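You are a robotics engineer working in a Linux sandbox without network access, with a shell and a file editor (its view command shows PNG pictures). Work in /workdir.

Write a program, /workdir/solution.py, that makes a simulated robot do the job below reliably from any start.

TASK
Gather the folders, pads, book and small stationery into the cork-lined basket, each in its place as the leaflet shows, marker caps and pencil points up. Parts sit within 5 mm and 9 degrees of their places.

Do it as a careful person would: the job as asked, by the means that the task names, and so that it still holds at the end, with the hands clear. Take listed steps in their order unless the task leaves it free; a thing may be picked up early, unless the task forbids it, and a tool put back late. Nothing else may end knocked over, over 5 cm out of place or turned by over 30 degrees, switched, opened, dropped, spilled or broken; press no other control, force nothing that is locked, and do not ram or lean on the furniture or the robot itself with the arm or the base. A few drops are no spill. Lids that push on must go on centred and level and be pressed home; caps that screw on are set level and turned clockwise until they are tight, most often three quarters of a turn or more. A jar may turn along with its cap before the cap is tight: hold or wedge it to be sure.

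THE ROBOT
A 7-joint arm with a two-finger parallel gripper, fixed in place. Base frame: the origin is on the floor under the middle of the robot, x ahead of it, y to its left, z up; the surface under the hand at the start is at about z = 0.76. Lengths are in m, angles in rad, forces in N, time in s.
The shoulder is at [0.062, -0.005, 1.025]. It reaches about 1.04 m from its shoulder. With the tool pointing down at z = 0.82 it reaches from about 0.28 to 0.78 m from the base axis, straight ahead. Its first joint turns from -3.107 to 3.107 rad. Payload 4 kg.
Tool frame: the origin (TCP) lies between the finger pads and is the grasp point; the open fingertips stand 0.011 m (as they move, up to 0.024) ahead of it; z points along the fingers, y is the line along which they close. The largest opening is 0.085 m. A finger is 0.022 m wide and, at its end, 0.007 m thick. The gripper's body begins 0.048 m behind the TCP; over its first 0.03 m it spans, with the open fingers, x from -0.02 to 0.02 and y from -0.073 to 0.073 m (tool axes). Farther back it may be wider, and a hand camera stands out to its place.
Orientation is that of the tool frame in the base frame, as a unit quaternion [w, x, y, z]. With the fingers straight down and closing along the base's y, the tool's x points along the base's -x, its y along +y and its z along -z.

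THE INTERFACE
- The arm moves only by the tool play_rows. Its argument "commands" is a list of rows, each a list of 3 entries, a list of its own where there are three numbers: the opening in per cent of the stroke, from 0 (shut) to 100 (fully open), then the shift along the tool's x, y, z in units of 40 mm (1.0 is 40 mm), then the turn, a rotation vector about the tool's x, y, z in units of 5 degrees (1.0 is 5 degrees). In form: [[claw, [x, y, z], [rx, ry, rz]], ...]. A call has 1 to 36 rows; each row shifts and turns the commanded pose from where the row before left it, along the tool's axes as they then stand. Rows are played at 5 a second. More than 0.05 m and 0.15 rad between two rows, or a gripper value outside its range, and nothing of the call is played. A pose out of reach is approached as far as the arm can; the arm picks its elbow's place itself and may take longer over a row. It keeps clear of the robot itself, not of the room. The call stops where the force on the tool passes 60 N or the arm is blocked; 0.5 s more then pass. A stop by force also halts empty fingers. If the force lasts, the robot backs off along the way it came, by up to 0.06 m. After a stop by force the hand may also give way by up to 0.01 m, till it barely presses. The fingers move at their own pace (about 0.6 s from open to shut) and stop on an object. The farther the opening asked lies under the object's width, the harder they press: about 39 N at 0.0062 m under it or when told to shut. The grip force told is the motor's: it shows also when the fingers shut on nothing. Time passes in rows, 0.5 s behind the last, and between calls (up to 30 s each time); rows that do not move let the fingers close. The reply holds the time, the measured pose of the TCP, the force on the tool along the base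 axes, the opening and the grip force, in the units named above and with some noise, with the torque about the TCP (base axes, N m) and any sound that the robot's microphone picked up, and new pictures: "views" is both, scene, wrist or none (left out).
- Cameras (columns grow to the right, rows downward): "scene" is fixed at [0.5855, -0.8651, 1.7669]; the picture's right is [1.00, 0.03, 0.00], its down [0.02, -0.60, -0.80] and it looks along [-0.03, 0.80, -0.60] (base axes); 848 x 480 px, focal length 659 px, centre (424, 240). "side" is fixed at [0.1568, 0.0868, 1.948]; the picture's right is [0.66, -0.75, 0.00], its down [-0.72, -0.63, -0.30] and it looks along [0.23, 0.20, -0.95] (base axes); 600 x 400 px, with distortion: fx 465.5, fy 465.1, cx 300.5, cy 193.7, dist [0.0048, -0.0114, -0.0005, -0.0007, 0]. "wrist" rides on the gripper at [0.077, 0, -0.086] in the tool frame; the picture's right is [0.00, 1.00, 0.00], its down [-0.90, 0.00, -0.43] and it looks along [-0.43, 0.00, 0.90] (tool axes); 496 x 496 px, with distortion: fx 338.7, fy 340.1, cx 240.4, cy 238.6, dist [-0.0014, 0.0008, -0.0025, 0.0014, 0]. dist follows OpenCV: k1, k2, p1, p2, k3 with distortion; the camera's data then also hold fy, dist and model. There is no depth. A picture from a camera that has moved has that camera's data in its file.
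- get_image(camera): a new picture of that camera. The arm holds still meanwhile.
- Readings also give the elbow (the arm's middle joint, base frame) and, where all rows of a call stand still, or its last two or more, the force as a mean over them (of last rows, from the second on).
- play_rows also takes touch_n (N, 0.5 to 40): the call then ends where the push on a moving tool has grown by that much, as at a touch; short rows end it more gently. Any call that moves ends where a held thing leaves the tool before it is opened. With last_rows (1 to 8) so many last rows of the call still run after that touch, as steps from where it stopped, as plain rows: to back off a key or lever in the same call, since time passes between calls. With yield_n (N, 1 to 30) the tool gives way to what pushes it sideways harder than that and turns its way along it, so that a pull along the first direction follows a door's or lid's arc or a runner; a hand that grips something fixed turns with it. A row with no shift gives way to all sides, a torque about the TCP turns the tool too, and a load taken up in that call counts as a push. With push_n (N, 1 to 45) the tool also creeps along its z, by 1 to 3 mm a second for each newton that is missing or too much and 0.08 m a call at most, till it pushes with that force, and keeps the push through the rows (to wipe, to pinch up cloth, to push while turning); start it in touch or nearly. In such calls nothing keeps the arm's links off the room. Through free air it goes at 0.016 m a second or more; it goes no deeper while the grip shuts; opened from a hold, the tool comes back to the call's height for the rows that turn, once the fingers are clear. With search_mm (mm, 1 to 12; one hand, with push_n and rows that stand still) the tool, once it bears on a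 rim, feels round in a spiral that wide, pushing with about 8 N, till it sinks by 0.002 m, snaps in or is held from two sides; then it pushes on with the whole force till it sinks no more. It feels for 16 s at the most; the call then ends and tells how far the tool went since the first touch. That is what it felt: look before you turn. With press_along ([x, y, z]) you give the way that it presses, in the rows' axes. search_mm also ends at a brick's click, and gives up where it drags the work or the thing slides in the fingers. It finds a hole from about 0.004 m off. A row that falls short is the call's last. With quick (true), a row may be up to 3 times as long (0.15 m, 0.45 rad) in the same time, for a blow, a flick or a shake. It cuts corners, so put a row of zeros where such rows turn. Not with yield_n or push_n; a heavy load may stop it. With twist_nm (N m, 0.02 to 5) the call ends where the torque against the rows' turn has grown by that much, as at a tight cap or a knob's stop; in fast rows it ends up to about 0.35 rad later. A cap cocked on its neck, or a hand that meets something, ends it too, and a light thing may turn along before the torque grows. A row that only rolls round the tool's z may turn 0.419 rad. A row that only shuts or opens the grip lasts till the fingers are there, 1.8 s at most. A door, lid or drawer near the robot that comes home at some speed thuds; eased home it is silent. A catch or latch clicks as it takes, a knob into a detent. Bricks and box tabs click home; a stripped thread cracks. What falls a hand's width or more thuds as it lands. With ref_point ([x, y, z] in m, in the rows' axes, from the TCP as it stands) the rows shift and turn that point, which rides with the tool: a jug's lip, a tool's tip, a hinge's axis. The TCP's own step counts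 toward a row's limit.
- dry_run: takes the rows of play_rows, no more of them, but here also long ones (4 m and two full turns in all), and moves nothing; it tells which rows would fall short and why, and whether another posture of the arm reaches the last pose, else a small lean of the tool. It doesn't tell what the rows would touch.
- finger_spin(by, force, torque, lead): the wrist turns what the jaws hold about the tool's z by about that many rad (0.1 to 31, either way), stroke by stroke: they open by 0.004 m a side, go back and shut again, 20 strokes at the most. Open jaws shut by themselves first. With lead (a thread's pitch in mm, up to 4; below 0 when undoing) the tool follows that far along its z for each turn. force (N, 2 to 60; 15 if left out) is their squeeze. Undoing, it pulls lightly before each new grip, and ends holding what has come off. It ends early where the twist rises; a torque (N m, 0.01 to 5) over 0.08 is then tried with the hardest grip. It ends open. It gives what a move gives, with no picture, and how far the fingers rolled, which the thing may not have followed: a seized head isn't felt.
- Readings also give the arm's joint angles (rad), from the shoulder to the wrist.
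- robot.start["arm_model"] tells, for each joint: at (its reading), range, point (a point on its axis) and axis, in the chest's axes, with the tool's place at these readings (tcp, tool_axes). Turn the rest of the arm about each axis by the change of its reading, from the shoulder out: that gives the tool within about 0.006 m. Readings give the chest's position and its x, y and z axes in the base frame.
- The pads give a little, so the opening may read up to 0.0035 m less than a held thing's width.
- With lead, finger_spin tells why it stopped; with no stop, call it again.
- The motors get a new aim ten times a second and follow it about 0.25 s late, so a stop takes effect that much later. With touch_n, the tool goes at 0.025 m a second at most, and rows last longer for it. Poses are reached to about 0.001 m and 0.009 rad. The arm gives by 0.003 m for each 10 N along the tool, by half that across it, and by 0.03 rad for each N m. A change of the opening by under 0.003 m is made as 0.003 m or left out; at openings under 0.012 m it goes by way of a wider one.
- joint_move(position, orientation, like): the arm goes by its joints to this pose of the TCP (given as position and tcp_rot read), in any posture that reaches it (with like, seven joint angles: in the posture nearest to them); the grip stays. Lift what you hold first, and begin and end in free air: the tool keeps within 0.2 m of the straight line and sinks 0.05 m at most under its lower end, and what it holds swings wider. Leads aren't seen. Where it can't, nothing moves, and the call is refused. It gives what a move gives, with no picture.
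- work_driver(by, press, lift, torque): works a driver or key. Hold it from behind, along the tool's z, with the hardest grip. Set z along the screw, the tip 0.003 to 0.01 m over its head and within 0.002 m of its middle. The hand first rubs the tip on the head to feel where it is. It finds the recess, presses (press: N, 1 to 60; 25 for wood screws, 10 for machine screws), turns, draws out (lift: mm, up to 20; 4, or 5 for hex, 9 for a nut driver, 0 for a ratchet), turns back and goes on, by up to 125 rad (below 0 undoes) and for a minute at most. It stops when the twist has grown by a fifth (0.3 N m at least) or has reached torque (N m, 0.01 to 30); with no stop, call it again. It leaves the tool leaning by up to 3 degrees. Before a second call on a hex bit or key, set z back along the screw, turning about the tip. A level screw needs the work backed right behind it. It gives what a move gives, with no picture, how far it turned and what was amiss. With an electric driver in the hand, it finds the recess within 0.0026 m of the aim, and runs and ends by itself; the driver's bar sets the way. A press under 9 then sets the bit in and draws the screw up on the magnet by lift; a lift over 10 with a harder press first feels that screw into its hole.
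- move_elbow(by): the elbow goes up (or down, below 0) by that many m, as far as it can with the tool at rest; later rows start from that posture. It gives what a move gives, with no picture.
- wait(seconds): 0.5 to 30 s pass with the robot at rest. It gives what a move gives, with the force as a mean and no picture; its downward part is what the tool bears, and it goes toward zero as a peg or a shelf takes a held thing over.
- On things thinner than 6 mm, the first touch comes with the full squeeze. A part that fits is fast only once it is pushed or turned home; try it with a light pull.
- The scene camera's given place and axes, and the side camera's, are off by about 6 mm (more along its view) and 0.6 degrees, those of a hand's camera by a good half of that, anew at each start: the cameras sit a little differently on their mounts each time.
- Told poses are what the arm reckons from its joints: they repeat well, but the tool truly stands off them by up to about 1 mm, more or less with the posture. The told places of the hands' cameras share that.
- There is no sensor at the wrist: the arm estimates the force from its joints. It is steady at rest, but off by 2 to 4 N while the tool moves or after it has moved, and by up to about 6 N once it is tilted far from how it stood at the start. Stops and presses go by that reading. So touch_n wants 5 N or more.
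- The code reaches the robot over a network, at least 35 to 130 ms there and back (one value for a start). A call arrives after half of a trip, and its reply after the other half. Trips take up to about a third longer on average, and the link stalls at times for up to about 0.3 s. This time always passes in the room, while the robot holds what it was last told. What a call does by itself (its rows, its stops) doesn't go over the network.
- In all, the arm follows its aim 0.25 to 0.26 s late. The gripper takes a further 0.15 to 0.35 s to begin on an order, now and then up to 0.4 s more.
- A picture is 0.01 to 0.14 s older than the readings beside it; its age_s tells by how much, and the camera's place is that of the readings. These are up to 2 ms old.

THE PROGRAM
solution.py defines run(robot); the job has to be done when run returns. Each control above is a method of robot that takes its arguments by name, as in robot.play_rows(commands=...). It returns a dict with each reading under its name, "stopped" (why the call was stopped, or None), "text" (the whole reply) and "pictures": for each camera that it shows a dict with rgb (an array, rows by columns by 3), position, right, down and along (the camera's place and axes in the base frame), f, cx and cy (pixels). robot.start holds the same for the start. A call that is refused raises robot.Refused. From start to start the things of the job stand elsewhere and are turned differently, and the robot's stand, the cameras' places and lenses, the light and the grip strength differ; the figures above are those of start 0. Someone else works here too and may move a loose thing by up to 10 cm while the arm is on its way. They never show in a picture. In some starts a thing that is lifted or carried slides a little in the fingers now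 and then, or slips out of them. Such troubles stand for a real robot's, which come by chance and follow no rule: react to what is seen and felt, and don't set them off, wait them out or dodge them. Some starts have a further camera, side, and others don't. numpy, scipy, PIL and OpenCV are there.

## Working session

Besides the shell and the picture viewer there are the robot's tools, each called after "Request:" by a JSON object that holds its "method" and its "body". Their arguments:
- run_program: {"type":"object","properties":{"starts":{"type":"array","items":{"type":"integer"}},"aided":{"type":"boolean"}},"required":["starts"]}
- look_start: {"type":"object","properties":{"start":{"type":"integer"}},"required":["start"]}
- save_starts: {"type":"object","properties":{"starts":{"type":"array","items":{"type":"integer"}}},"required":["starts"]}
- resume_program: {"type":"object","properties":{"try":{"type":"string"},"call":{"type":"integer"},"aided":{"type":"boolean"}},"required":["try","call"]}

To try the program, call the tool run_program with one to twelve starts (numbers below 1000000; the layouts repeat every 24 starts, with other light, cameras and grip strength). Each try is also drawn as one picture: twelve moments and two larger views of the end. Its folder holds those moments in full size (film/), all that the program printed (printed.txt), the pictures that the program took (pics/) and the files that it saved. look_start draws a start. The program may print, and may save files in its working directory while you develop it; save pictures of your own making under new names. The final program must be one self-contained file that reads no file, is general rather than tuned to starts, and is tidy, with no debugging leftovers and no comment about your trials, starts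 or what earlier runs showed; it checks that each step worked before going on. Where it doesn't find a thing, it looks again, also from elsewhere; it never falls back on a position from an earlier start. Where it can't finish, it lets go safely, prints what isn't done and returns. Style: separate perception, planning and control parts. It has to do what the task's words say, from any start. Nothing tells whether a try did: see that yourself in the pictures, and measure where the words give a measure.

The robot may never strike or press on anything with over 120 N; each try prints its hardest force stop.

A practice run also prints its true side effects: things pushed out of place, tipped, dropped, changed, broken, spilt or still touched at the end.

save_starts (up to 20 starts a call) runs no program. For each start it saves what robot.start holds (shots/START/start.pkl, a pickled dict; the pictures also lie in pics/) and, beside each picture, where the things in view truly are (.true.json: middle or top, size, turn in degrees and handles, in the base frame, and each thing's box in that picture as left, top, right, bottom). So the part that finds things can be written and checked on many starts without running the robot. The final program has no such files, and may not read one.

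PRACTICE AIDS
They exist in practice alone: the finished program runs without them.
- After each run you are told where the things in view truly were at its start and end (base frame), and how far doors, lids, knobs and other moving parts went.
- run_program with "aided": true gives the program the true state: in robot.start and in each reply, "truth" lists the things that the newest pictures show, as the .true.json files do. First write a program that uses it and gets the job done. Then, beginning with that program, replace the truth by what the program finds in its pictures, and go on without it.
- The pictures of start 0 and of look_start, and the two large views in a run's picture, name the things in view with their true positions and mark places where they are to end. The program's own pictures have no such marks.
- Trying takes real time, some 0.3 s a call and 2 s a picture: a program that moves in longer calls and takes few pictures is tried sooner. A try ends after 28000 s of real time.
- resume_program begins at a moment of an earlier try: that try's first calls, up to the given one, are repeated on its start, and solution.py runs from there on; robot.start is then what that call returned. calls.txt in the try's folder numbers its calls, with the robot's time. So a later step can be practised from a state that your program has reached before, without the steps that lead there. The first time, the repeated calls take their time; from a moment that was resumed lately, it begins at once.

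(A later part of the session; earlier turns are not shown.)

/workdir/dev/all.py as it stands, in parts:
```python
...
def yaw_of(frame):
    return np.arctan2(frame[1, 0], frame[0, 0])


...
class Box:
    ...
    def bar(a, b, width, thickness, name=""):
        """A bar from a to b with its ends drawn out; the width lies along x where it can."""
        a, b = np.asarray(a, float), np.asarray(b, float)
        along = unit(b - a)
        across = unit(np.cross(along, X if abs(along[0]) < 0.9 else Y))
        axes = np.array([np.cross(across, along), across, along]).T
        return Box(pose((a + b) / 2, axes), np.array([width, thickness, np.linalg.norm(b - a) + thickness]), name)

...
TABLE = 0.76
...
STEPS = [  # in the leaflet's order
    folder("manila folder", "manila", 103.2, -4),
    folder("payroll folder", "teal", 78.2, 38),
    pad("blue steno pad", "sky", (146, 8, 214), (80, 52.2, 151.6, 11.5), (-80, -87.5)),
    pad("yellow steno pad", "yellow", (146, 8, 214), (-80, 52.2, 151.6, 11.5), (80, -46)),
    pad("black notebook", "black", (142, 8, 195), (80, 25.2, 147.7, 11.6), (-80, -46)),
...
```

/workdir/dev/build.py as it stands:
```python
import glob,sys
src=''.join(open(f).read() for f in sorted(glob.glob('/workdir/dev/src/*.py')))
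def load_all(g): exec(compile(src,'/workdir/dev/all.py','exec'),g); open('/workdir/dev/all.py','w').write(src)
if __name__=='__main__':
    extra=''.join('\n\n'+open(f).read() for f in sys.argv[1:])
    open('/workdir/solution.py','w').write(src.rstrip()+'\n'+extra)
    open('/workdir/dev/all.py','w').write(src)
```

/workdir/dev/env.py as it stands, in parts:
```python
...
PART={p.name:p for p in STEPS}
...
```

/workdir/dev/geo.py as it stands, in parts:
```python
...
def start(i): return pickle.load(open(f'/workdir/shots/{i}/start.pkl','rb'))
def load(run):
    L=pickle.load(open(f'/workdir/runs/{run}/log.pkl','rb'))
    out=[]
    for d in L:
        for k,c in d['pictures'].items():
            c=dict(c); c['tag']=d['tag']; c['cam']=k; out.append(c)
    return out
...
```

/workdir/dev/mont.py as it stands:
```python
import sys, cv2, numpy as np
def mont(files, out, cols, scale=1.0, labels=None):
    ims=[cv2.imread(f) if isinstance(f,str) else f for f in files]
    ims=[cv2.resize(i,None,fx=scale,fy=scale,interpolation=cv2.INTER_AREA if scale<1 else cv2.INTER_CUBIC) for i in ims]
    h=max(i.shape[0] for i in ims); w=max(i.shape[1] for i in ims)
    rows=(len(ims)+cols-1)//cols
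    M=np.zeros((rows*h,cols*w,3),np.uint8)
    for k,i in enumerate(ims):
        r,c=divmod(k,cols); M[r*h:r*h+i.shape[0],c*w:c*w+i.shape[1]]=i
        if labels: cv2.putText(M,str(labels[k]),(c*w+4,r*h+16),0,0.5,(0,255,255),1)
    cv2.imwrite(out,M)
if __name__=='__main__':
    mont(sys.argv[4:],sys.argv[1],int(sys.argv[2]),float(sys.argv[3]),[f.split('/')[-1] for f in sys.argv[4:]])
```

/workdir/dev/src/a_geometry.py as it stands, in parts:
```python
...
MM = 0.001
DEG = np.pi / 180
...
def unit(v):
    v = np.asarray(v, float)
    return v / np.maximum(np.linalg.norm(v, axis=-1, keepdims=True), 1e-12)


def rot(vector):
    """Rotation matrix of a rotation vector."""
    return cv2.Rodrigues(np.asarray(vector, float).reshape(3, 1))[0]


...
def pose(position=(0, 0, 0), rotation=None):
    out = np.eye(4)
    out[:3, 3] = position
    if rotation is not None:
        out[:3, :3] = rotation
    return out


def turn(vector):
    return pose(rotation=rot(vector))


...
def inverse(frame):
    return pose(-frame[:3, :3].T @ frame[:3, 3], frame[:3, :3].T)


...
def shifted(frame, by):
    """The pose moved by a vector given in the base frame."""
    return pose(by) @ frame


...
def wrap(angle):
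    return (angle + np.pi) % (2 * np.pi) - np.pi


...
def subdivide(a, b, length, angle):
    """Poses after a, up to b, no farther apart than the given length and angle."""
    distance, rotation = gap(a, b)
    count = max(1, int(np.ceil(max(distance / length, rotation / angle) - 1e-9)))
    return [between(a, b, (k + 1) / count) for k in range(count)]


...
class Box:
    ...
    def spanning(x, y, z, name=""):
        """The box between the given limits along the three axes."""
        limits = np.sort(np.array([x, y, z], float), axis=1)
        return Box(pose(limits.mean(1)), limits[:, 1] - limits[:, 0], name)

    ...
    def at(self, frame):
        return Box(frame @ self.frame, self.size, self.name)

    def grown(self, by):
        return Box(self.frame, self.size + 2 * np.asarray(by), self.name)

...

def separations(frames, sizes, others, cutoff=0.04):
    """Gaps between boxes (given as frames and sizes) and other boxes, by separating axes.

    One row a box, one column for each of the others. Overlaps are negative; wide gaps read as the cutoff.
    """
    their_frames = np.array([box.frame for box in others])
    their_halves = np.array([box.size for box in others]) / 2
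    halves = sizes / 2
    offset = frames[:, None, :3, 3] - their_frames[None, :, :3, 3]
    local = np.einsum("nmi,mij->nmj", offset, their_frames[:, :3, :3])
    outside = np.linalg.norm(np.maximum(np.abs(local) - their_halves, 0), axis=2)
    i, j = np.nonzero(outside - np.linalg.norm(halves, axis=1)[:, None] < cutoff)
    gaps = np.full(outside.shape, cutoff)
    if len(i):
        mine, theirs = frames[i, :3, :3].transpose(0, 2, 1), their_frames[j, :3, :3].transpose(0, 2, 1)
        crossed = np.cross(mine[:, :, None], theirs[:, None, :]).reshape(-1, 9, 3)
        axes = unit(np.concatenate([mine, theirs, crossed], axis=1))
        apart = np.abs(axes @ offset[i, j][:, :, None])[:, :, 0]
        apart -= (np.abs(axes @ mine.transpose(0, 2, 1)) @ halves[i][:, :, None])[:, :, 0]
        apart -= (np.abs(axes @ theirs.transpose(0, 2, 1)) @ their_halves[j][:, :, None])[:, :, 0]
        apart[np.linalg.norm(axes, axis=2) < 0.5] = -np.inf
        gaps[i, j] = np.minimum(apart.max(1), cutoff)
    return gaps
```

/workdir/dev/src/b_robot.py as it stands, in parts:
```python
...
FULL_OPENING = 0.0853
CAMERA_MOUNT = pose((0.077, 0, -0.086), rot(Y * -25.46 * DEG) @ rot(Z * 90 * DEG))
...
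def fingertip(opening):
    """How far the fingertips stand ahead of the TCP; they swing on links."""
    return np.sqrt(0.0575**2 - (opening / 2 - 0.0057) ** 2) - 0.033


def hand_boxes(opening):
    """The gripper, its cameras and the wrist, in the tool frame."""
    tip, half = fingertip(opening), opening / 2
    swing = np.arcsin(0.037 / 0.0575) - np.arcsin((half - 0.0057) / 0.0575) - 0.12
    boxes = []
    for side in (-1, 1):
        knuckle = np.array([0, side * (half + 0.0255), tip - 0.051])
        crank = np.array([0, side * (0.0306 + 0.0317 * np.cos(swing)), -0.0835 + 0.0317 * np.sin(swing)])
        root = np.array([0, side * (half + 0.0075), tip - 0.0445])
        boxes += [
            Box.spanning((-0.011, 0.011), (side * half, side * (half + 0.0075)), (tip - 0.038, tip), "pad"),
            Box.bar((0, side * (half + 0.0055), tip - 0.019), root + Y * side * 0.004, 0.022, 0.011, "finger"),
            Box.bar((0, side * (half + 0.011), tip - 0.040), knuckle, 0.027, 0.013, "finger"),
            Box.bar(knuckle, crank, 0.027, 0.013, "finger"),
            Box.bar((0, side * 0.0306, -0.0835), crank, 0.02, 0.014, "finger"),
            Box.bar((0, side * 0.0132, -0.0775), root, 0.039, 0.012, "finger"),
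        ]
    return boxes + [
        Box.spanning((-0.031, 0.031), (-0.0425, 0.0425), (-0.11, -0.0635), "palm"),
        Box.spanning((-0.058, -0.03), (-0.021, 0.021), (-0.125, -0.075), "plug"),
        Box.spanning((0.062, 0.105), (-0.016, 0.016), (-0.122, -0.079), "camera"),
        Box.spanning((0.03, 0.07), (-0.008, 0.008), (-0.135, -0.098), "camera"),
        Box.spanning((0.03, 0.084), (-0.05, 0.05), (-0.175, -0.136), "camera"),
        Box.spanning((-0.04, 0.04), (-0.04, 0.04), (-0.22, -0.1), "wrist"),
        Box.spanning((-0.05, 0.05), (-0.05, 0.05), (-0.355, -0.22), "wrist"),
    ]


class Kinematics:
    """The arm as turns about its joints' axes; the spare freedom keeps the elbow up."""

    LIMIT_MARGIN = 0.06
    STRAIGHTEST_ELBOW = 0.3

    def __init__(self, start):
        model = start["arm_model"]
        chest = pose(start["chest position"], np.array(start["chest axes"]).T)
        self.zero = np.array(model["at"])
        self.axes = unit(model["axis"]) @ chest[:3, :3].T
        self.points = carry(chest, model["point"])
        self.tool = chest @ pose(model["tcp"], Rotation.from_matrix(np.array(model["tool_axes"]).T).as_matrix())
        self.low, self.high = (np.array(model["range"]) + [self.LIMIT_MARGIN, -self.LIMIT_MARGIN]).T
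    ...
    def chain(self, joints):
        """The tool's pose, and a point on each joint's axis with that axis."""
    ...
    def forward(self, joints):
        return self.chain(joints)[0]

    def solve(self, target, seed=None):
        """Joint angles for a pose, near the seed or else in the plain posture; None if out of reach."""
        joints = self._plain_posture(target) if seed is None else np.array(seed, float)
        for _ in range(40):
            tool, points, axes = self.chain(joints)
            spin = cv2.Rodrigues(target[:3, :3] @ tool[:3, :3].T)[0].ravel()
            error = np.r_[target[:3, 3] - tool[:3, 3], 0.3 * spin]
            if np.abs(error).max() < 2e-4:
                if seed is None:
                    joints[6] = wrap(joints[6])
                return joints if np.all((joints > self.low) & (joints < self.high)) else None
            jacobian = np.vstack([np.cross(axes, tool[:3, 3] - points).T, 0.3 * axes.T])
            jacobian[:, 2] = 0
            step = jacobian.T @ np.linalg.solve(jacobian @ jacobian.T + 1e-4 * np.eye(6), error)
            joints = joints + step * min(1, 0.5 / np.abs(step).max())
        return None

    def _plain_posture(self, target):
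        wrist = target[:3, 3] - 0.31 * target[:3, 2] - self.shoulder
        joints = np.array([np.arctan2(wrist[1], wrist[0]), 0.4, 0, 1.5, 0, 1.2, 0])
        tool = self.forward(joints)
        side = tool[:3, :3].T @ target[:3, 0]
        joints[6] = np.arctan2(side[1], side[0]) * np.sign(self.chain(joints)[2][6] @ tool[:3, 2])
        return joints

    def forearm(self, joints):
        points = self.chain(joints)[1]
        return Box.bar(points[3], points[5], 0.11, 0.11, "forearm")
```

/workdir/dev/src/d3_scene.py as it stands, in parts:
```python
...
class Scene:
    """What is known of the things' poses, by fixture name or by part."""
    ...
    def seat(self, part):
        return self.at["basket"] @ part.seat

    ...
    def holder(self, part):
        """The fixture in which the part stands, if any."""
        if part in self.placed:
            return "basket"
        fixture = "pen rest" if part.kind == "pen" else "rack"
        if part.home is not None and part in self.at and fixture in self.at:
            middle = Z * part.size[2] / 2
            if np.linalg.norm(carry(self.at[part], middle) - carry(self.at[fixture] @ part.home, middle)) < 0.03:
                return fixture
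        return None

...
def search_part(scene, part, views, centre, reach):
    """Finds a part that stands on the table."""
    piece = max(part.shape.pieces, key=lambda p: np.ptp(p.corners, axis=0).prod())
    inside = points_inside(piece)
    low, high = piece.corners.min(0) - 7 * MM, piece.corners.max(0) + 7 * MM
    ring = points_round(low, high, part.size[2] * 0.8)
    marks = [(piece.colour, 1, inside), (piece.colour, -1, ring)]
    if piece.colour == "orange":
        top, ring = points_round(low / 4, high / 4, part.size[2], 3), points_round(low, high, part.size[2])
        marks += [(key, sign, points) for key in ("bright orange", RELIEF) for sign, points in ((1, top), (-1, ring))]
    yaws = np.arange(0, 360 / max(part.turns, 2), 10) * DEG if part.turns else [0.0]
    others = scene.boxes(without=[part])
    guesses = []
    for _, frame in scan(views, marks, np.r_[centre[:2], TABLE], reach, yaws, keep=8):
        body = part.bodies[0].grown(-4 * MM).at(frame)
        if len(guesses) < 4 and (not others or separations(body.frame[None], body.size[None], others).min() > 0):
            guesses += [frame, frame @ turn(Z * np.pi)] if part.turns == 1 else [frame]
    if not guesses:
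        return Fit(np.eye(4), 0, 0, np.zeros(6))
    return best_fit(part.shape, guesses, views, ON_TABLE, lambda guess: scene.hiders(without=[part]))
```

```bash
cd /workdir && python3 - <<'E'
p='/workdir/dev/src/a_geometry.py';s=open(p).read()
i=s.index('def separations(')
s=s[:i]+'''class Boxes:
    """Many boxes at once."""

    WIDE = 0.03  # wider gaps all read as this

    def __init__(self, boxes):
        self.frames = np.array([box.frame for box in boxes]).reshape(-1, 4, 4)
        self.halves = np.array([box.size for box in boxes]).reshape(-1, 3) / 2

    def lowest(self, frame):
        frames = frame @ self.frames
        return np.min(frames[:, 2, 3] - np.sum(np.abs(frames[:, 2, :3]) * self.halves, axis=1))

    def gap_to(self, others, frame=np.eye(4)):
        """The narrowest gap between these boxes, put at a pose, and the others; overlaps are negative."""
        frames = frame @ self.frames
        offset = frames[:, None, :3, 3] - others.frames[None, :, :3, 3]
        local = np.einsum("nmi,mij->nmj", offset, others.frames[:, :3, :3])
        outside = np.linalg.norm(np.maximum(np.abs(local) - others.halves, 0), axis=2)
        i, j = np.nonzero(outside - np.linalg.norm(self.halves, axis=1)[:, None] < self.WIDE)
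        if not len(i):
            return self.WIDE
        mine, theirs = frames[i, :3, :3], others.frames[j, :3, :3]
        my_axes, their_axes = mine.transpose(0, 2, 1), theirs.transpose(0, 2, 1)
        crossed = np.cross(my_axes[:, :, None], their_axes[:, None, :]).reshape(-1, 9, 3)
        axes = unit(np.concatenate([my_axes, their_axes, crossed], axis=1))
        apart = np.abs(axes @ offset[i, j][:, :, None])
        apart -= np.abs(axes @ mine) @ self.halves[i][:, :, None] + np.abs(axes @ theirs) @ others.halves[j][:, :, None]
        apart[np.linalg.norm(axes, axis=2) < 0.5] = -np.inf
        return min(apart.max(1).min(), self.WIDE)
'''
open(p,'w').write(s)
p='/workdir/dev/src/d3_scene.py';s=open(p).read()
s=s.replace('''    others = scene.boxes(without=[part])
''','''    others = Boxes(scene.boxes(without=[part]))
''').replace('''        body = part.bodies[0].grown(-4 * MM).at(frame)
        if len(guesses) < 4 and (not others or separations(body.frame[None], body.size[None], others).min() > 0):''','''        if len(guesses) < 4 and Boxes(part.bodies).gap_to(others, frame) > -4 * MM:''')
open(p,'w').write(s)
p='/workdir/dev/src/b_robot.py';s=open(p).read()
s=s.replace('''    def solve(self, target, seed=None):
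        """Joint angles for a pose, near the seed or else in the plain posture; None if out of reach."""
        joints = self._plain_posture(target) if seed is None else np.array(seed, float)
        for _ in range(40):''','''    def posture(self, target):
        """Joint angles for a pose with the elbow up, or else swung a little aside; None if out of reach."""
        wrist = target[:3, 3] - self.HAND_LENGTH * target[:3, 2] - self.shoulder
        if not 0.2 < np.linalg.norm(wrist) < 0.74:
            return None
        found = []
        for swivel in (0, 0.45, -0.45, 0.9, -0.9):
            joints = self._converge(target, self._first_guess(target, wrist, swivel))
            if joints is not None:
                joints[6] = wrap(joints[6])
                found.append((self.strain(joints), tuple(joints)))
                if min(found)[0] < 0.5:
                    break
        return np.array(min(found)[1]) if found and np.isfinite(min(found)[0]) else None

    def strain(self, joints):
        """A cost that grows towards the joints' limits."""
        room = np.minimum(joints - self.low, self.high - joints)
        return np.inf if room.min() < 0 else np.sum(np.maximum(0, 1 - room / 0.25)) * 3 + abs(joints[2])

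    def solve(self, target, seed):
        """Joint angles for a pose near to the seed; None if out of reach."""
        joints = self._converge(target, np.array(seed, float))
        return joints if joints is not None and np.isfinite(self.strain(joints)) else None

    def _converge(self, target, joints):
        for _ in range(40):''')
s=s.replace('''                if seed is None:
                    joints[6] = wrap(joints[6])
                return joints if np.all((joints > self.low) & (joints < self.high)) else None''','''                return joints''')
i=s.index('    def _plain_posture');j=s.index('    def forearm')
s=s[:i]+'''    def _first_guess(self, target, wrist, swivel):
        """Puts the wrist in its place, then turns its three joints the way that bends the middle one forwards."""
        joints = np.array([np.arctan2(wrist[1], wrist[0]), 0.4, swivel, 1.5, 0, 0, 0])
        for _ in range(8):
            _, points, axes = self.chain(joints)
            jacobian = np.cross(axes, points[5] - points).T[:, [0, 1, 3]]
            step = np.linalg.lstsq(jacobian, self.shoulder + wrist - points[5], rcond=1e-3)[0]
            joints[[0, 1, 3]] += np.clip(step, -0.5, 0.5)
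        tool, _, axes = self.chain(joints)
        frame = np.array([np.cross(axes[5], axes[4]), axes[5], axes[4]]).T
        change = frame.T @ target[:3, :3] @ tool[:3, :3].T @ frame
        first, bend, last = Rotation.from_matrix(change).as_euler("ZYZ")
        if abs(first) > 2.2:
            first, bend, last = wrap(first + np.pi), -bend, wrap(last + np.pi)
        joints[4:] = first, bend, last * np.sign(axes[6] @ axes[4])
        return joints

'''+s[j:]
s=s.replace('''    STRAIGHTEST_ELBOW = 0.3
''','''    STRAIGHTEST_ELBOW = 0.2
    HAND_LENGTH = 0.31
''')
open(p,'w').write(s)
E
cat > dev/src/e_planning.py <<'E'


# ======================================================================================
# Planning
# ======================================================================================

ROOM = [
    Box.spanning((-1, 2), (-2, 2), (0, TABLE), "table"),
    Box.spanning((-0.02, 0.14), (-0.08, 0.08), (0, 1.12), "robot"),
]
UNSEEN = Box.spanning((-1, 2), (-2, 2), (0, TABLE + 0.27), "unseen")  # as high as the tallest thing of the job
SUPPORTS = ("table", "cork", "rim", "rack", "pen rest", "rail")
STAND_OFF = 0.075  # from where the last look is taken before a grasp
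HOVER = 0.012  # of a part's foot over the cork
RETREAT = 0.055


@dataclass
class Grasp:
    tool: np.ndarray  # in the part's frame
    width: float
    cost: float

    @property
    def wide(self):
        return min(self.width + 0.016, FULL_OPENING)

    @property
    def ajar(self):
        return max(self.width + 0.006, 0.013)


def make_grasp(tip, approach, camera_side, width, cost):
    """The grasp with the fingertips at a point, pointing one way, with the camera towards the given side."""
    across = unit(camera_side - approach * (approach @ camera_side))
    axes = np.array([across, np.cross(approach, across), approach]).T
    return Grasp(pose(tip - approach * fingertip(width), axes), width, cost)


def tipped(towards, degrees, start=-Z):
    return start * np.cos(degrees * DEG) + towards * np.sin(degrees * DEG)


def grasps(part):
    """The ways to hold a part."""
    width, thickness, height = part.size
    found = []
    if part.kind == "flat":  # by the top edge, with a top corner in the camera's sight
        for side, tilt, bite in itertools.product((1, -1), range(-30, 41, 10), (0.024, 0.017)):
            approach = tipped(side * X, tilt)
            tip = np.array([side * max(0, width / 2 - 0.066), 0, height]) + bite * approach
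            cost = abs(tilt - 5) / 15 + (0.024 - bite) * 200 + (side < 0)
            found.append(make_grasp(tip, approach, side * X, thickness, cost))
    elif part.kind == "pack":  # by the blister's sides, in front of the card
        for side, tilt in itertools.product((1, -1), range(20, 51, 5)):
            tip = np.array([0, 0.005 - 0.011 * np.cos(tilt * DEG), part.depth + 0.003 + 0.011 * np.sin(tilt * DEG)])
            found.append(make_grasp(tip, tipped(Y, tilt), side * Y, 2 * part.bodies[1].size[0] / 2, abs(tilt - 35) / 15))
    elif part.kind == "pen":  # across, with the camera over the end that goes up
        for tilt, (along, cost) in itertools.product(range(0, 36, 5), ((0.018, 0), (0.059, 2))):
            approach = tipped(-Z, tilt, X)
            tip = Z * (height / 2 + along) + approach * 7.5 * MM
            found.append(make_grasp(tip, approach, Z, thickness, cost + abs(tilt - 25) / 10))
    else:
        for side, tilt, bite in itertools.product((1, -1), range(-30, 31, 10), (0.025, 0.02, 0.015)):
            approach = tipped(side * X, tilt)
            tip = Z * (height - bite / 2) + approach * bite / 2
            if part.turns == 1 or side == 1:
                found.append(make_grasp(tip, approach, side * X, thickness, abs(tilt) / 15 + (0.025 - bite) * 200))
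    return sorted(found, key=lambda grasp: grasp.cost)


def spins(part):
    """The turns about its z that leave a part looking the same."""
    return [turn(Z * angle) for angle in np.linspace(0, 2 * np.pi, part.turns or 24, endpoint=False)]


def releases(part):
    """Poses, from its seat, at which a part may be let go, with their costs: seated, a little short, or leaning."""
    found = []
    for short in (0, 3, 6, 10, 15, 20) * np.array(MM):
        sunk = part.depth - short
        if sunk >= (0.02 if part.kind in ("flat", "pen", "pack") else 0.005):
            found.append((short * 200, shifted(np.eye(4), Z * short)))
    for lean in (8, 12, 16) * np.array(DEG) if part.kind == "small" and part.turns == 1 else ():
        sunk = min(part.depth - 1 * MM, (part.mouth[3] - 2.5 * MM - part.size[1] * np.cos(lean)) / np.tan(lean))
        foot = Y * sunk * np.tan(lean) / 2 + Z * (part.depth - sunk + part.size[1] / 2 * np.sin(lean))
        found.append((lean / DEG / 6, pose(foot, rot(X * lean))))
    return found


@dataclass
class Plan:
    grasp: Grasp
    spin: np.ndarray  # of the part about its z, before it is taken
    release: np.ndarray  # the part's pose in the basket when it is let go
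    lift: float
    cost: float


class Planner:
    """Chooses grasps and ways that keep the arm, the hand and its load clear of everything known."""

    def __init__(self, kinematics, scene):
        self.kinematics, self.scene = kinematics, scene
        self.surveyed = False

    def obstacles(self, without=(), supports=True):
        boxes = ROOM + self.scene.boxes(without) + ([] if self.surveyed else [UNSEEN])
        return Boxes([box for box in boxes if supports or box.name not in SUPPORTS])

    def follow(self, poses, joints):
        """The joint angles at the end of a path of poses, or None if it leaves the arm's reach."""
        for tool in poses:
            joints = self.kinematics.solve(tool, joints) if joints is not None else None
        return joints

    def station_cost(self, tools, hand, obstacles):
        """What it costs to go through these poses, for narrow gaps and a strained arm; infinite if impossible."""
        room = Boxes.WIDE
        for tool in tools:
            room = min(room, hand.gap_to(obstacles, tool))
            if room < 0.5 * MM:
                return np.inf
        joints = self.kinematics.posture(tools[0])
        strain = 0
        for tool in tools:
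            joints = self.follow([tool], joints)
            if joints is None:
                return np.inf
            room = min(room, Boxes([self.kinematics.forearm(joints)]).gap_to(obstacles) - 0.01)
            strain = max(strain, self.kinematics.strain(joints))
        return np.inf if room < 0.5 * MM else strain + 8 * max(0, 1 - room / (7 * MM)) ** 2

    def plans(self, part):
        """Ways to take a part from where it is to its seat, the best first."""
        obstacles = self.obstacles(without=[part])
        here, basket = self.scene.at[part], self.scene.at["basket"]
        lift = {"rack": 0.045, "basket": part.depth + HOVER}.get(self.scene.holder(part), 0.03)
        standing = here[2, 2] > 0.9
        if not part.turns and not standing:
            down = here[:3, :3].T @ -Z
            takes = [turn(Z * np.arctan2(down[1], down[0]))]
        else:
            takes = spins(part)
        ends = sorted(((cost, part.seat @ end @ spin) for cost, end in releases(part) for spin in spins(part)),
                      key=lambda option: option[0])
        found = []
        for grasp in grasps(part):
            bound = min([plan.cost for plan in found], default=np.inf) + 2
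            body = Boxes(hand_boxes(grasp.width)[12:])
            if grasp.cost > bound or body.gap_to(Boxes(part.bodies), grasp.tool) < 3 * MM:
                continue
            hand = Boxes(hand_boxes(grasp.wide))
            take_costs = [self.station_cost(self.taking(here @ spin @ grasp.tool, lift), hand, obstacles) for spin in takes]
            spent = grasp.cost + min(take_costs)
            hand, best = Boxes(hand_boxes(grasp.ajar)), (np.inf, None)
            for cost, end in ends:
                if not spent + cost < min(bound, spent + best[0]):
                    break
                tools = self.leaving(basket @ end @ grasp.tool, part.depth + HOVER)
                best = min(best, (cost + self.station_cost(tools, hand, obstacles), end), key=lambda option: option[0])
            if np.isfinite(best[0]):
                found.append(Plan(grasp, takes[int(np.argmin(take_costs))], best[1], lift, spent + best[0]))
        return sorted(found, key=lambda plan: plan.cost)

    @staticmethod
    def taking(tool, lift):
        backs = [tool @ pose(-Z * back) for back in (0, 0.02, 0.045, STAND_OFF)]
        return backs + [shifted(tool, Z * lift / 2), shifted(tool, Z * lift)]

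    @staticmethod
    def leaving(tool, rise):
        backs = [tool @ pose(-Z * back) for back in (0, 0.02, RETREAT)]
        return backs + [shifted(tool, Z * rise / 2), shifted(tool, Z * rise)]

    def route(self, start, joints, goal, opening, part=None, hold=None):
        """A way to a pose: straight up, across by the joints, straight down. None if there is none.

        Gives the pose at which to leave off rising and the (pose, joints) stages of the way across.
        """
        goal_joints = self.kinematics.posture(goal)
        if goal_joints is None:
            return None
        moving = Boxes(hand_boxes(opening) + ([body.at(hold) for body in part.bodies] if part else []))
        obstacles = self.obstacles(without=[part])
        for height in TABLE + np.array([0, 0.09, 0.13, 0.18, 0.23, 0.26, 0.3, 0.36]):
            ends = [self.raised(*end, height, moving, obstacles) for end in ((start, joints), (goal, goal_joints))]
            if any(end is None for end in ends):
                continue
            (top, first), (over, last) = ends
            count = int(np.abs(last - first).max() / 0.04) + 2
            if all(self.room_at(q, moving, obstacles) > 0.018 for q in np.linspace(first, last, count)):
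                stages = np.linspace(first, last, int(np.abs(last - first)[:6].max() / 0.8) + 2)[1:-1]
                return top, [(self.kinematics.forward(q), q) for q in stages] + [(over, last)]
        return None

    def room_at(self, joints, moving, obstacles):
        forearm = Boxes([self.kinematics.forearm(joints)]).gap_to(obstacles)
        return min(forearm, moving.gap_to(obstacles, self.kinematics.forward(joints)))

    def raised(self, tool, joints, height, moving, obstacles):
        """The pose and joints after rising till all is above a height, drawn in where the arm is too short."""
        rise = height - moving.lowest(tool)
        if rise <= 0:
            return tool, joints
        least = min(moving.gap_to(obstacles, tool) - 0.5 * MM, 3 * MM)
        inwards = unit((self.kinematics.shoulder - tool[:3, 3]) * [1, 1, 0])
        edgewise = unit(np.cross(tool[:3, 1], Z))
        edgewise *= np.sign(edgewise @ inwards)
        pulls = [0 * Z] + [way * pull for pull in (0.05, 0.1, 0.15, 0.22) for way in (inwards, edgewise)]
        for pull in pulls:
            path = subdivide(tool, shifted(tool, Z * rise + pull), 0.02, 1)
            if all(moving.gap_to(obstacles, step) > least for step in path):
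                last = self.follow(path, joints)
                if last is not None and last[3] > min(0.4, joints[3]):
                    return path[-1], last
        return None

    def outlooks(self, target, distance, heading=None, tilt=0):
        """Tool poses from which the camera looks at a point, the nearest to what was asked first."""
        heading = np.arctan2(target[1], target[0]) if heading is None else heading
        options = itertools.product((1, 1.2, 0.85, 1.45), (0, -12, 12, -25, -38), (0, 30, -30, 70, -70))
        hand, obstacles = Boxes(hand_boxes(FULL_OPENING)), self.obstacles()
        for scale, more, aside in sorted(options, key=lambda o: abs(o[0] - 1) * 4 + abs(o[1]) / 15 + abs(o[2]) / 40):
            side = rot(Z * (heading + aside * DEG)) @ X
            along, right = tipped(-side, tilt + more), np.cross(side, Z)
            camera = pose(target - along * distance * scale, np.array([right, np.cross(along, right), along]).T)
            tool = camera @ inverse(CAMERA_MOUNT)
            if hand.gap_to(obstacles, tool) > 0.02 and self.kinematics.posture(tool) is not None:
                yield tool
E
sed -i 's/2 \* part.bodies\[1\].size\[0\] \/ 2/part.bodies[1].size[0]/' dev/src/e_planning.py
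cat > dev/t6.py <<'E'
from env import *
S=pickle.load(open('dev/scenes.pkl','rb'))
for s in map(int,sys.argv[1:]):
    st=start(s);k=Kinematics(st);sc=Scene();sc.at={PART.get(n,n):f for n,f in S[s].items()};P=Planner(k,sc);P.surveyed=True
    tool=next(P.outlooks(sc.at['basket'][:3,3],.45));q=k.posture(tool);print('start',s)
    for p in STEPS:
        t=time.time();pl=P.plans(p);t1=time.time()-t;msg='NO PLAN'
        for n,a in enumerate(pl):
            g=sc.at[p]@a.spin@a.grasp.tool;pre=g@pose(-Z*STAND_OFF);r1=P.route(tool,q,pre,a.grasp.wide)
            up=shifted(g,Z*a.lift);end=sc.at['basket']@a.release@a.grasp.tool;hov=shifted(end,Z*(p.depth+HOVER))
            r2=P.route(up,k.posture(up),hov,a.grasp.width,p,inverse(a.grasp.tool))
            msg='NO ROUTE %s %s'%(r1 is not None,r2 is not None)
            if r1 and r2:
                e=inverse(sc.at['basket'])@end
                msg='#%d cost %.1f (grasp %.1f) z@basket %s cam %s short %.0f lean %.0f q7 %.1f>%.1f q3 %.1f>%.1f'%(n,a.cost,a.grasp.cost,e[:3,2].round(2),e[:3,0].round(1),(a.release[2,3]+p.depth)*1000,np.degrees(np.arccos(a.release[2,2])),k.posture(g)[6],k.posture(end)[6],k.posture(g)[2],k.posture(end)[2])
                tool=end@pose(-Z*RETREAT);q=k.posture(tool);break
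        if len(sys.argv)==2 or msg[0]=='N' or a.cost>5: print('%-16s %.1fs %.1fs %s'%(p.name,t1,time.time()-t-t1,msg))
        sc.at[p]=sc.seat(p);sc.placed.add(p)
E
python3 dev/t6.py 0
```

```text
start 0
manila folder    0.2s 0.2s #0 cost 1.0 (grasp 1.0) z@basket [ 0.34  0.   -0.94] cam [ 0.9 -0.   0.3] short 0 lean 0 q7 -0.8>-1.6 q3 0.0>0.0
payroll folder   0.4s 2.5s #6 cost 4.9 (grasp 1.7) z@basket [ 0.5  -0.   -0.87] cam [ 0.9 -0.   0.5] short 10 lean 0 q7 -1.0>-1.7 q3 0.0>0.0
blue steno pad   0.6s 0.1s #0 cost 4.4 (grasp 0.3) z@basket [ 0.  0. -1.] cam [ 1. -0. -0.] short 15 lean 0 q7 -0.7>-1.3 q3 0.0>0.0
yellow steno pad 0.4s 0.5s #2 cost 5.8 (grasp 1.0) z@basket [ 0.34  0.   -0.94] cam [ 0.9 -0.   0.3] short 20 lean 0 q7 -0.8>-1.9 q3 0.0>0.0
black notebook   0.5s 0.1s #0 cost 6.0 (grasp 1.7) z@basket [ 0.  0. -1.] cam [ 1. -0. -0.] short 15 lean 0 q7 -0.8>-1.3 q3 0.0>0.0
red notebook     0.4s 0.1s #0 cost 6.0 (grasp 0.3) z@basket [ 0.  0. -1.] cam [ 1. -0. -0.] short 20 lean 0 q7 -0.5>-1.6 q3 0.0>0.0
battery pack     0.2s 0.1s #0 cost 1.1 (grasp 0.3) z@basket [-0.    0.5  -0.87] cam [-0.  -0.9 -0.5] short 3 lean 0 q7 -0.9>2.4 q3 0.0>0.0
book             0.4s 0.1s #0 cost 5.3 (grasp 0.3) z@basket [ 0.  0. -1.] cam [ 1. -0. -0.] short 20 lean 0 q7 -0.5>-1.7 q3 0.0>0.0
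left pencil      0.7s 0.5s #1 cost 5.8 (grasp 1.5) z@basket [-0.85  0.49 -0.17] cam [-0.2  0.1  1. ] short 10 lean 0 q7 0.5>2.6 q3 0.0>0.0
right pencil     0.4s 0.7s NO ROUTE True False
red marker       0.4s 0.2s #0 cost 6.9 (grasp 2.0) z@basket [-0.7   0.7  -0.09] cam [-0.1  0.1  1. ] short 20 lean 0 q7 0.6>2.6 q3 0.0>-0.9
green marker     0.1s 0.0s NO PLAN
blue marker      0.7s 0.1s #0 cost 4.5 (grasp 1.5) z@basket [-0.7   0.7  -0.17] cam [-0.1  0.1  1. ] short 10 lean 0 q7 0.4>2.7 q3 0.0>-0.5
yellow stapler   0.5s 0.1s #0 cost 9.3 (grasp 2.0) z@basket [-0.    0.28 -0.96] cam [ 1. -0. -0.] short 7 lean 16 q7 -0.8>-1.4 q3 0.0>0.0
red stapler      0.3s 0.0s NO PLAN
teal charger     0.2s 0.1s #0 cost 2.4 (grasp 2.0) z@basket [ 0.  0. -1.] cam [ 1. -0. -0.] short 0 lean 0 q7 -0.5>-1.7 q3 0.0>0.0
grey charger     0.4s 0.1s #0 cost 2.0 (grasp 1.0) z@basket [ 0.  0. -1.] cam [ 1. -0. -0.] short 3 lean 0 q7 0.3>-1.8 q3 0.0>0.0
glue stick       1.3s 0.1s #0 cost 0.0 (grasp 0.0) z@basket [ 0.  0. -1.] cam [-0. -1.  0.] short 0 lean 0 q7 1.6>-2.7 q3 0.0>0.0
pink cube        0.9s 0.1s #0 cost 4.7 (grasp 1.7) z@basket [-0.    0.17 -0.98] cam [-0.   1.   0.2] short 15 lean 0 q7 0.8>0.4 q3 0.0>0.0
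staple box       0.6s 0.1s #0 cost 2.7 (grasp 2.0) z@basket [ 0.  0. -1.] cam [ 1. -0. -0.] short 3 lean 0 q7 0.4>-1.5 q3 0.0>0.0
```

```bash
cd /workdir && python3 - <<'E'
p='/workdir/dev/src/b_robot.py';s=open(p).read()
s=s.replace("        if abs(first) > 2.2:\n","        if abs(first) > np.pi / 2:\n").replace('''then turns its three joints the way that bends the middle one forwards."""''','''then turns its three joints, the first of them as little as can be."""''')
open(p,'w').write(s)
E
cat >> dev/env.py <<'E'
def worst(hand,boxes,tool):
    r=[(Boxes([h]).gap_to(Boxes([b]),tool),h.name,b.name) for b in boxes if Boxes(hand).gap_to(Boxes([b]),tool)<0.03 for h in hand]
    g=min(r) if r else (.03,'','');return '%.1f %s/%s'%(g[0]*1000,g[1],g[2])
def scene_upto(s,name):
    S=pickle.load(open('/workdir/dev/scenes.pkl','rb'));k=Kinematics(start(s));sc=Scene();sc.at={PART.get(n,n):f for n,f in S[s].items()};P=Planner(k,sc);P.surveyed=True
    for p in STEPS:
        if p.name==name: return k,sc,P,p
        sc.at[p]=sc.seat(p);sc.placed.add(p)
E
cat > dev/t7.py <<'E'
from env import *
for n in ('payroll folder','blue steno pad','black notebook','book'):
    k,sc,P,p=scene_upto(0,n);B=ROOM+sc.boxes([p]);G=grasps(p)
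    print(n,[ (round(g.cost,1),worst(hand_boxes(g.ajar),B,sc.seat(p)@g.tool)) for g in (G[0],[g for g in G if g.cost>1.7][0])])
k,sc,P,p=scene_upto(0,'red stapler');B=ROOM+sc.boxes([p])
for g in [g for g in grasps(p) if abs(g.tool[2,2])>.999 and g.tool[0,0]>0]:
    print(worst(hand_boxes(g.wide),B,sc.at[p]@g.tool),[worst(hand_boxes(g.ajar),B,sc.seat(p)@e@g.tool) for c,e in releases(p)[2:]])
k,sc,P,p=scene_upto(0,'green marker');B=ROOM+sc.boxes([p])
for g in grasps(p)[::-1][:6]:
    T=sc.at[p]@g.tool;print(round(g.cost,1),worst(hand_boxes(g.wide),B,T),k.posture(T),k.posture(T@pose(-Z*STAND_OFF)) is not None,np.linalg.norm(T[:3,3]-.31*T[:3,2]-k.shoulder).round(3))
E
python3 dev/t7.py
```

```text
payroll folder [(0.3, '3.1 finger/manila folder'), (1.7, '4.7 finger/manila folder')]
blue steno pad [(0.3, '0.5 finger/payroll folder'), (1.7, '2.7 finger/payroll folder')]
black notebook [(0.3, '-5.9 finger/blue steno pad'), (1.7, '-0.3 finger/blue steno pad')]
book [(0.3, '-5.9 finger/red notebook'), (1.7, '-0.3 finger/red notebook')]
5.3 pad/table ['-30.5 finger/book', '-18.9 finger/book', '-11.3 finger/book', '-8.0 pad/cork']
10.3 pad/table ['-30.5 finger/book', '-18.2 finger/book', '-10.3 finger/book', '-3.1 pad/cork']
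15.3 pad/table ['-29.7 finger/book', '-17.5 finger/book', '-9.2 finger/book', '-0.7 finger/book']
4.5 3.0 pad/rail None False 0.745
4.0 -3.7 camera/leaflet None False 0.768
3.5 -14.8 camera/leaflet None False 0.79
3.0 -28.8 wrist/leaflet None False 0.896
3.0 -25.5 camera/leaflet None False 0.812
2.5 -33.8 camera/leaflet None False 0.876
```

```bash
cd /workdir && python3 - <<'E'
p='/workdir/dev/src/e_planning.py';s=open(p).read()
s=s.replace("takes = [turn(Z * np.arctan2(down[1], down[0]))]","takes = [turn(Z * (np.arctan2(down[1], down[0]) + roll * DEG)) for roll in (0, 10, -10, 20, -20)]")
s=s.replace('''            take_costs = [self.station_cost(self.taking(here @ spin @ grasp.tool, lift), hand, obstacles) for spin in takes]
''','''            tools = [here @ spin @ grasp.tool for spin in takes]
            take_costs = [self.station_cost(self.taking(tool, lift), hand, obstacles) + 6 * abs(tool[2, 1]) for tool in tools]
''')
s=s.replace('''    for lean in (8, 12, 16) * np.array(DEG) if part.kind == "small" and part.turns == 1 else ():
        sunk = min(part.depth - 1 * MM, (part.mouth[3] - 2.5 * MM - part.size[1] * np.cos(lean)) / np.tan(lean))
        foot = Y * sunk * np.tan(lean) / 2 + Z * (part.depth - sunk + part.size[1] / 2 * np.sin(lean))
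        found.append((lean / DEG / 6, pose(foot, rot(X * lean))))
''','''    if part.kind == "small" and part.turns == 1:
        for lean, sunk in itertools.product(np.arange(6, 25, 2) * DEG, np.array([10, 8, 6.5, 5]) * MM):
            if part.size[1] * np.cos(lean) + sunk * np.tan(lean) < part.mouth[3] - 2.5 * MM:
                foot = Y * sunk * np.tan(lean) / 2 + Z * (part.depth - sunk + part.size[1] / 2 * np.sin(lean))
                found.append((lean / DEG / 6 + (part.depth - sunk) * 300, pose(foot, rot(X * lean))))
''')
s=s.replace("(0.025, 0.02, 0.015)):","(0.025, 0.02, 0.016, 0.013)):")
s=s.replace("(0.024, 0.017)):","(0.024, 0.018)):").replace("(0.024 - bite) * 200 + (side < 0)","(0.024 - bite) * 150 + (side < 0)")
s=s.replace("strain + 8 * max(0, 1 - room / (7 * MM)) ** 2","strain + 8 * max(0, 1 - room / (5 * MM)) ** 2")
s=s.replace("((0.018, 0), (0.059, 2))","((0.02, 0), (0.059, 2))")
open(p,'w').write(s)
p='/workdir/dev/src/b_robot.py';s=open(p).read()
s=s.replace('''            Box.bar((0, side * (half + 0.0055), tip - 0.019), root + Y * side * 0.004, 0.022, 0.011, "finger"),
            Box.bar((0, side * (half + 0.011), tip - 0.040), knuckle, 0.027, 0.013, "finger"),
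''','''            Box.bar((0, side * (half + 0.005), tip - 0.024), root + Y * side * 0.002, 0.022, 0.01, "finger"),
            Box.bar((0, side * (half + 0.009), tip - 0.031), knuckle, 0.027, 0.011, "finger"),
''')
open(p,'w').write(s)
E
python3 dev/t6.py 0; python3 dev/t6.py 1 3 5 8 10 | grep -E 'start|NO|pencil|marker'
```

```text
start 0
manila folder    0.2s 0.2s #0 cost 1.2 (grasp 1.0) z@basket [ 0.34  0.   -0.94] cam [ 0.9 -0.   0.3] short 0 lean 0 q7 -0.8>-1.6 q3 0.0>0.0
payroll folder   0.2s 2.3s #6 cost 3.4 (grasp 2.6) z@basket [ 0.5  -0.   -0.87] cam [ 0.9 -0.   0.5] short 3 lean 0 q7 -1.0>-1.7 q3 0.0>0.0
blue steno pad   0.4s 0.1s #0 cost 2.4 (grasp 1.2) z@basket [ 0.  0. -1.] cam [ 1. -0. -0.] short 6 lean 0 q7 -0.7>-1.3 q3 0.0>0.0
yellow steno pad 0.3s 0.5s #2 cost 4.1 (grasp 1.9) z@basket [ 0.34  0.   -0.94] cam [ 0.9 -0.   0.3] short 10 lean 0 q7 -0.8>-1.9 q3 0.0>0.0
black notebook   0.3s 0.1s #0 cost 4.2 (grasp 1.2) z@basket [ 0.  0. -1.] cam [ 1. -0. -0.] short 15 lean 0 q7 -0.8>-1.3 q3 0.0>0.0
red notebook     0.3s 0.1s #0 cost 4.3 (grasp 0.3) z@basket [ 0.  0. -1.] cam [ 1. -0. -0.] short 20 lean 0 q7 -0.5>-1.6 q3 0.0>0.0
battery pack     0.2s 0.1s #0 cost 0.7 (grasp 0.3) z@basket [-0.    0.5  -0.87] cam [-0.  -0.9 -0.5] short 0 lean 0 q7 -0.9>2.5 q3 0.0>0.0
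book             0.3s 0.1s #0 cost 4.2 (grasp 1.2) z@basket [ 0.  0. -1.] cam [ 1. -0. -0.] short 15 lean 0 q7 -0.5>-1.7 q3 0.0>0.0
left pencil      0.3s 0.2s #0 cost 1.9 (grasp 1.5) z@basket [-0.49  0.85 -0.17] cam [-0.1  0.2  1. ] short 0 lean 0 q7 0.5>-0.0 q3 0.0>0.0
right pencil     0.3s 0.1s #0 cost 4.1 (grasp 2.5) z@basket [-0.26  0.97 -0.  ] cam [-0. -0.  1.] short 6 lean 0 q7 0.7>0.2 q3 0.0>0.0
red marker       0.4s 0.3s #0 cost 4.1 (grasp 1.5) z@basket [ 0.85  0.49 -0.17] cam [0.2 0.1 1. ] short 3 lean 0 q7 0.4>-0.1 q3 0.0>0.0
green marker     0.4s 0.3s #0 cost 6.3 (grasp 2.0) z@basket [-0.5   0.86 -0.09] cam [-0.   0.1  1. ] short 15 lean 0 q7 0.6>0.1 q3 0.0>0.0
blue marker      0.5s 0.1s #0 cost 3.5 (grasp 1.0) z@basket [-0.84  0.48 -0.26] cam [-0.2  0.1  1. ] short 0 lean 0 q7 0.3>2.6 q3 0.0>0.0
yellow stapler   0.9s 0.1s #0 cost 4.6 (grasp 2.4) z@basket [-0.    0.1  -0.99] cam [ 1. -0. -0.] short 4 lean 6 q7 -0.8>-1.5 q3 0.0>0.0
red stapler      0.8s 0.1s #0 cost 7.4 (grasp 2.4) z@basket [-0.    0.31 -0.95] cam [-1.  0.  0.] short 8 lean 18 q7 -0.3>1.2 q3 0.0>0.0
teal charger     0.1s 0.1s #0 cost 2.5 (grasp 2.4) z@basket [ 0.  0. -1.] cam [ 1. -0. -0.] short 0 lean 0 q7 -0.5>-1.7 q3 0.0>0.0
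grey charger     0.4s 0.1s #0 cost 1.6 (grasp 1.0) z@basket [ 0.  0. -1.] cam [ 1. -0. -0.] short 3 lean 0 q7 0.3>-1.8 q3 0.0>0.0
glue stick       1.3s 0.0s #0 cost 0.0 (grasp 0.0) z@basket [ 0.  0. -1.] cam [-0. -1.  0.] short 0 lean 0 q7 -1.5>-2.7 q3 0.0>0.0
pink cube        1.0s 0.1s #0 cost 4.3 (grasp 3.1) z@basket [-0.    0.17 -0.98] cam [-0.   1.   0.2] short 6 lean 0 q7 -1.0>0.4 q3 0.0>0.0
staple box       0.6s 0.1s #0 cost 2.4 (grasp 1.0) z@basket [ 0.  0. -1.] cam [ 1. -0. -0.] short 6 lean 0 q7 0.4>-1.5 q3 0.0>0.0
start 1
manila folder    0.1s 2.8s NO ROUTE True False
yellow stapler   0.1s 0.0s NO PLAN
start 3
yellow steno pad 0.2s 1.5s NO ROUTE True False
battery pack     0.0s 0.0s NO PLAN
right pencil     0.3s 0.1s #0 cost 6.7 (grasp 2.5) z@basket [-0.26  0.97 -0.  ] cam [ 0. -0.  1.] short 6 lean 0 q7 0.6>0.1 q3 0.0>0.0
green marker     0.6s 0.2s #0 cost 8.6 (grasp 4.5) z@basket [-0.71  0.71 -0.  ] cam [ 0. -0.  1.] short 0 lean 0 q7 0.5>2.7 q3 0.0>-0.5
yellow stapler   0.1s 0.0s NO PLAN
start 5
yellow steno pad 0.3s 2.0s NO ROUTE True False
right pencil     0.2s 0.1s #0 cost 6.7 (grasp 2.5) z@basket [-0.26  0.97  0.  ] cam [-0.  0.  1.] short 6 lean 0 q7 0.7>0.0 q3 0.0>0.0
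red marker       0.6s 0.2s #0 cost 5.1 (grasp 1.5) z@basket [-0.7   0.7  -0.17] cam [-0.1  0.1  1. ] short 6 lean 0 q7 0.6>2.7 q3 0.0>-0.5
green marker     0.4s 0.1s #0 cost 8.6 (grasp 4.5) z@basket [-0.71  0.71  0.  ] cam [-0.  0.  1.] short 0 lean 0 q7 0.6>2.6 q3 0.0>-0.5Traceback (most recent call last):
  File "/workdir/dev/t6.py", line 7, in <module>
    t=time.time();pl=P.plans(p);t1=time.time()-t;msg='NO PLAN'
                     ~~~~~~~^^^
  File "/workdir/dev/all.py", line 1128, in plans
    here, basket = self.scene.at[part], self.scene.at["basket"]
                   ~~~~~~~~~~~~~^^^^^^
KeyError: Part(name='staple box', size=array([0.06 , 0.02 , 0.038]), shape=<env.Shape object at 0x7f41a065e990>, mouth=array([-0.0118, -0.0946,  0.0642,  0.024 ]), depth=0.02, kind='small', home=None, turns=2, bodies=[Box(frame=array([[1.   , 0.   , 0.   , 0.   ],
       [0.   , 1.   , 0.   , 0.   ],
       [0.   , 0.   , 1.   , 0.019],
       [0.   , 0.   , 0.   , 1.   ]]), size=array([0.06 , 0.02 , 0.038]), name='staple box')])
```

```bash
cd /workdir && cat > dev/t7.py <<'E'
from env import *
for s in (1,3):
    k,sc,P,p=scene_upto(s,'yellow stapler');B=ROOM+sc.boxes([p]);d=inverse(sc.at['basket'])@sc.at[p];print(d[:3,3],np.degrees(yaw_of(d)))
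    print([(worst(hand_boxes(g.wide),B,sc.at[p]@g.tool),worst(hand_boxes(g.width+.008),B,sc.at[p]@g.tool)) for g in grasps(p) if abs(g.tool[2,2])>.999 and g.tool[0,0]>0][1:])
k,sc,P,p=scene_upto(3,'battery pack');B=ROOM+sc.boxes([p]);d=inverse(sc.at['basket'])@sc.at[p];print(d[:3,3],np.degrees(yaw_of(d)))
for g in grasps(p):
    T=sc.at[p]@g.tool;E=sc.seat(p)@g.tool;print(g.tool[1,0].round(2),'%.1f'%(1000*Boxes(hand_boxes(g.width)[12:]).gap_to(Boxes(p.bodies),g.tool)),worst(hand_boxes(g.wide),B,T),k.posture(T) is not None,'|',worst(hand_boxes(g.ajar),B,E),k.posture(E) is not None)
for s,n in ((1,'manila folder'),(3,'yellow steno pad')):
    k,sc,P,p=scene_upto(s,n);print(n,sc.at[p][:3,3],np.degrees(yaw_of(sc.at[p])))
    for a in P.plans(p)[:12:3]:
        g=sc.at[p]@a.spin@a.grasp.tool;up=shifted(g,Z*a.lift);mv=Boxes(hand_boxes(a.grasp.width)+[b.at(inverse(a.grasp.tool)) for b in p.bodies]);ob=P.obstacles([p])
        hov=shifted(sc.at['basket']@a.release@a.grasp.tool,Z*(p.depth+HOVER))
        print(round(a.cost,1),a.grasp.tool[:3,2].round(2),a.grasp.tool[0,0].round(1),[(P.raised(up,k.posture(up),TABLE+h,mv,ob) is not None,P.raised(hov,k.posture(hov),TABLE+h,mv,ob) is not None) for h in (.18,.23,.26,.3)])
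E
python3 dev/t7.py
```

```text
[-0.0712 -0.1724 -0.0562] -12.669773651026437
[('-12.6 finger/rim', '-10.0 finger/rim'), ('-10.0 finger/rim', '-7.5 finger/rim'), ('-8.2 finger/rim', '-5.6 finger/rim')]
[-0.0329 -0.1646 -0.0573] 11.939906594634731
[('-19.2 finger/rim', '-16.7 finger/rim'), ('-16.7 finger/rim', '-14.1 finger/rim'), ('-14.8 finger/rim', '-12.3 finger/rim')]
[-0.247   0.0181 -0.0524] 98.37446660221207
0.82 30.0 -36.9 wrist/red notebook True | 2.0 camera/black notebook True
-0.82 30.0 -46.3 camera/yellow steno pad True | 4.3 pad/cork True
0.87 26.2 -36.9 wrist/red notebook True | -8.6 camera/black notebook True
0.77 30.0 -36.9 wrist/yellow steno pad True | 4.2 pad/cork True
-0.87 26.2 -44.8 camera/yellow steno pad True | 4.4 pad/cork True
-0.77 30.0 -47.5 camera/yellow steno pad True | 4.2 pad/cork True
0.91 21.8 -29.2 wrist/yellow steno pad True | -17.4 camera/black notebook True
0.71 30.0 -47.3 wrist/yellow steno pad True | 4.1 pad/cork True
-0.91 21.8 -46.2 camera/red notebook True | 4.4 pad/cork True
-0.71 30.0 -48.5 camera/yellow steno pad True | 4.1 pad/cork True
0.94 17.7 -16.7 wrist/yellow steno pad True | -19.1 camera/black notebook True
0.64 30.0 -55.3 wrist/yellow steno pad True | 4.0 pad/cork True
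-0.94 17.7 -46.9 camera/red notebook True | 4.5 pad/cork True
-0.64 30.0 -55.3 wrist/yellow steno pad True | 4.0 pad/cork True
manila folder [0.5266 0.3723 0.765 ] -22.84362375912257
0.5 [ 0.17  0.   -0.98] 1.0 [(True, True), (False, True), (False, True), (False, False)]
1.7 [ 0.17  0.   -0.98] 1.0 [(True, True), (False, True), (False, True), (False, False)]
2.2 [ 0.17  0.   -0.98] -1.0 [(True, True), (False, True), (False, True), (False, False)]
yellow steno pad [0.3537 0.6706 0.765 ] 53.266229858286
4.1 [ 0.34  0.   -0.94] 0.9 [(False, True), (False, True), (False, True), (False, False)]
5.7 [ 0.5   0.   -0.87] 0.9 [(True, True), (False, True), (False, True), (False, False)]
```

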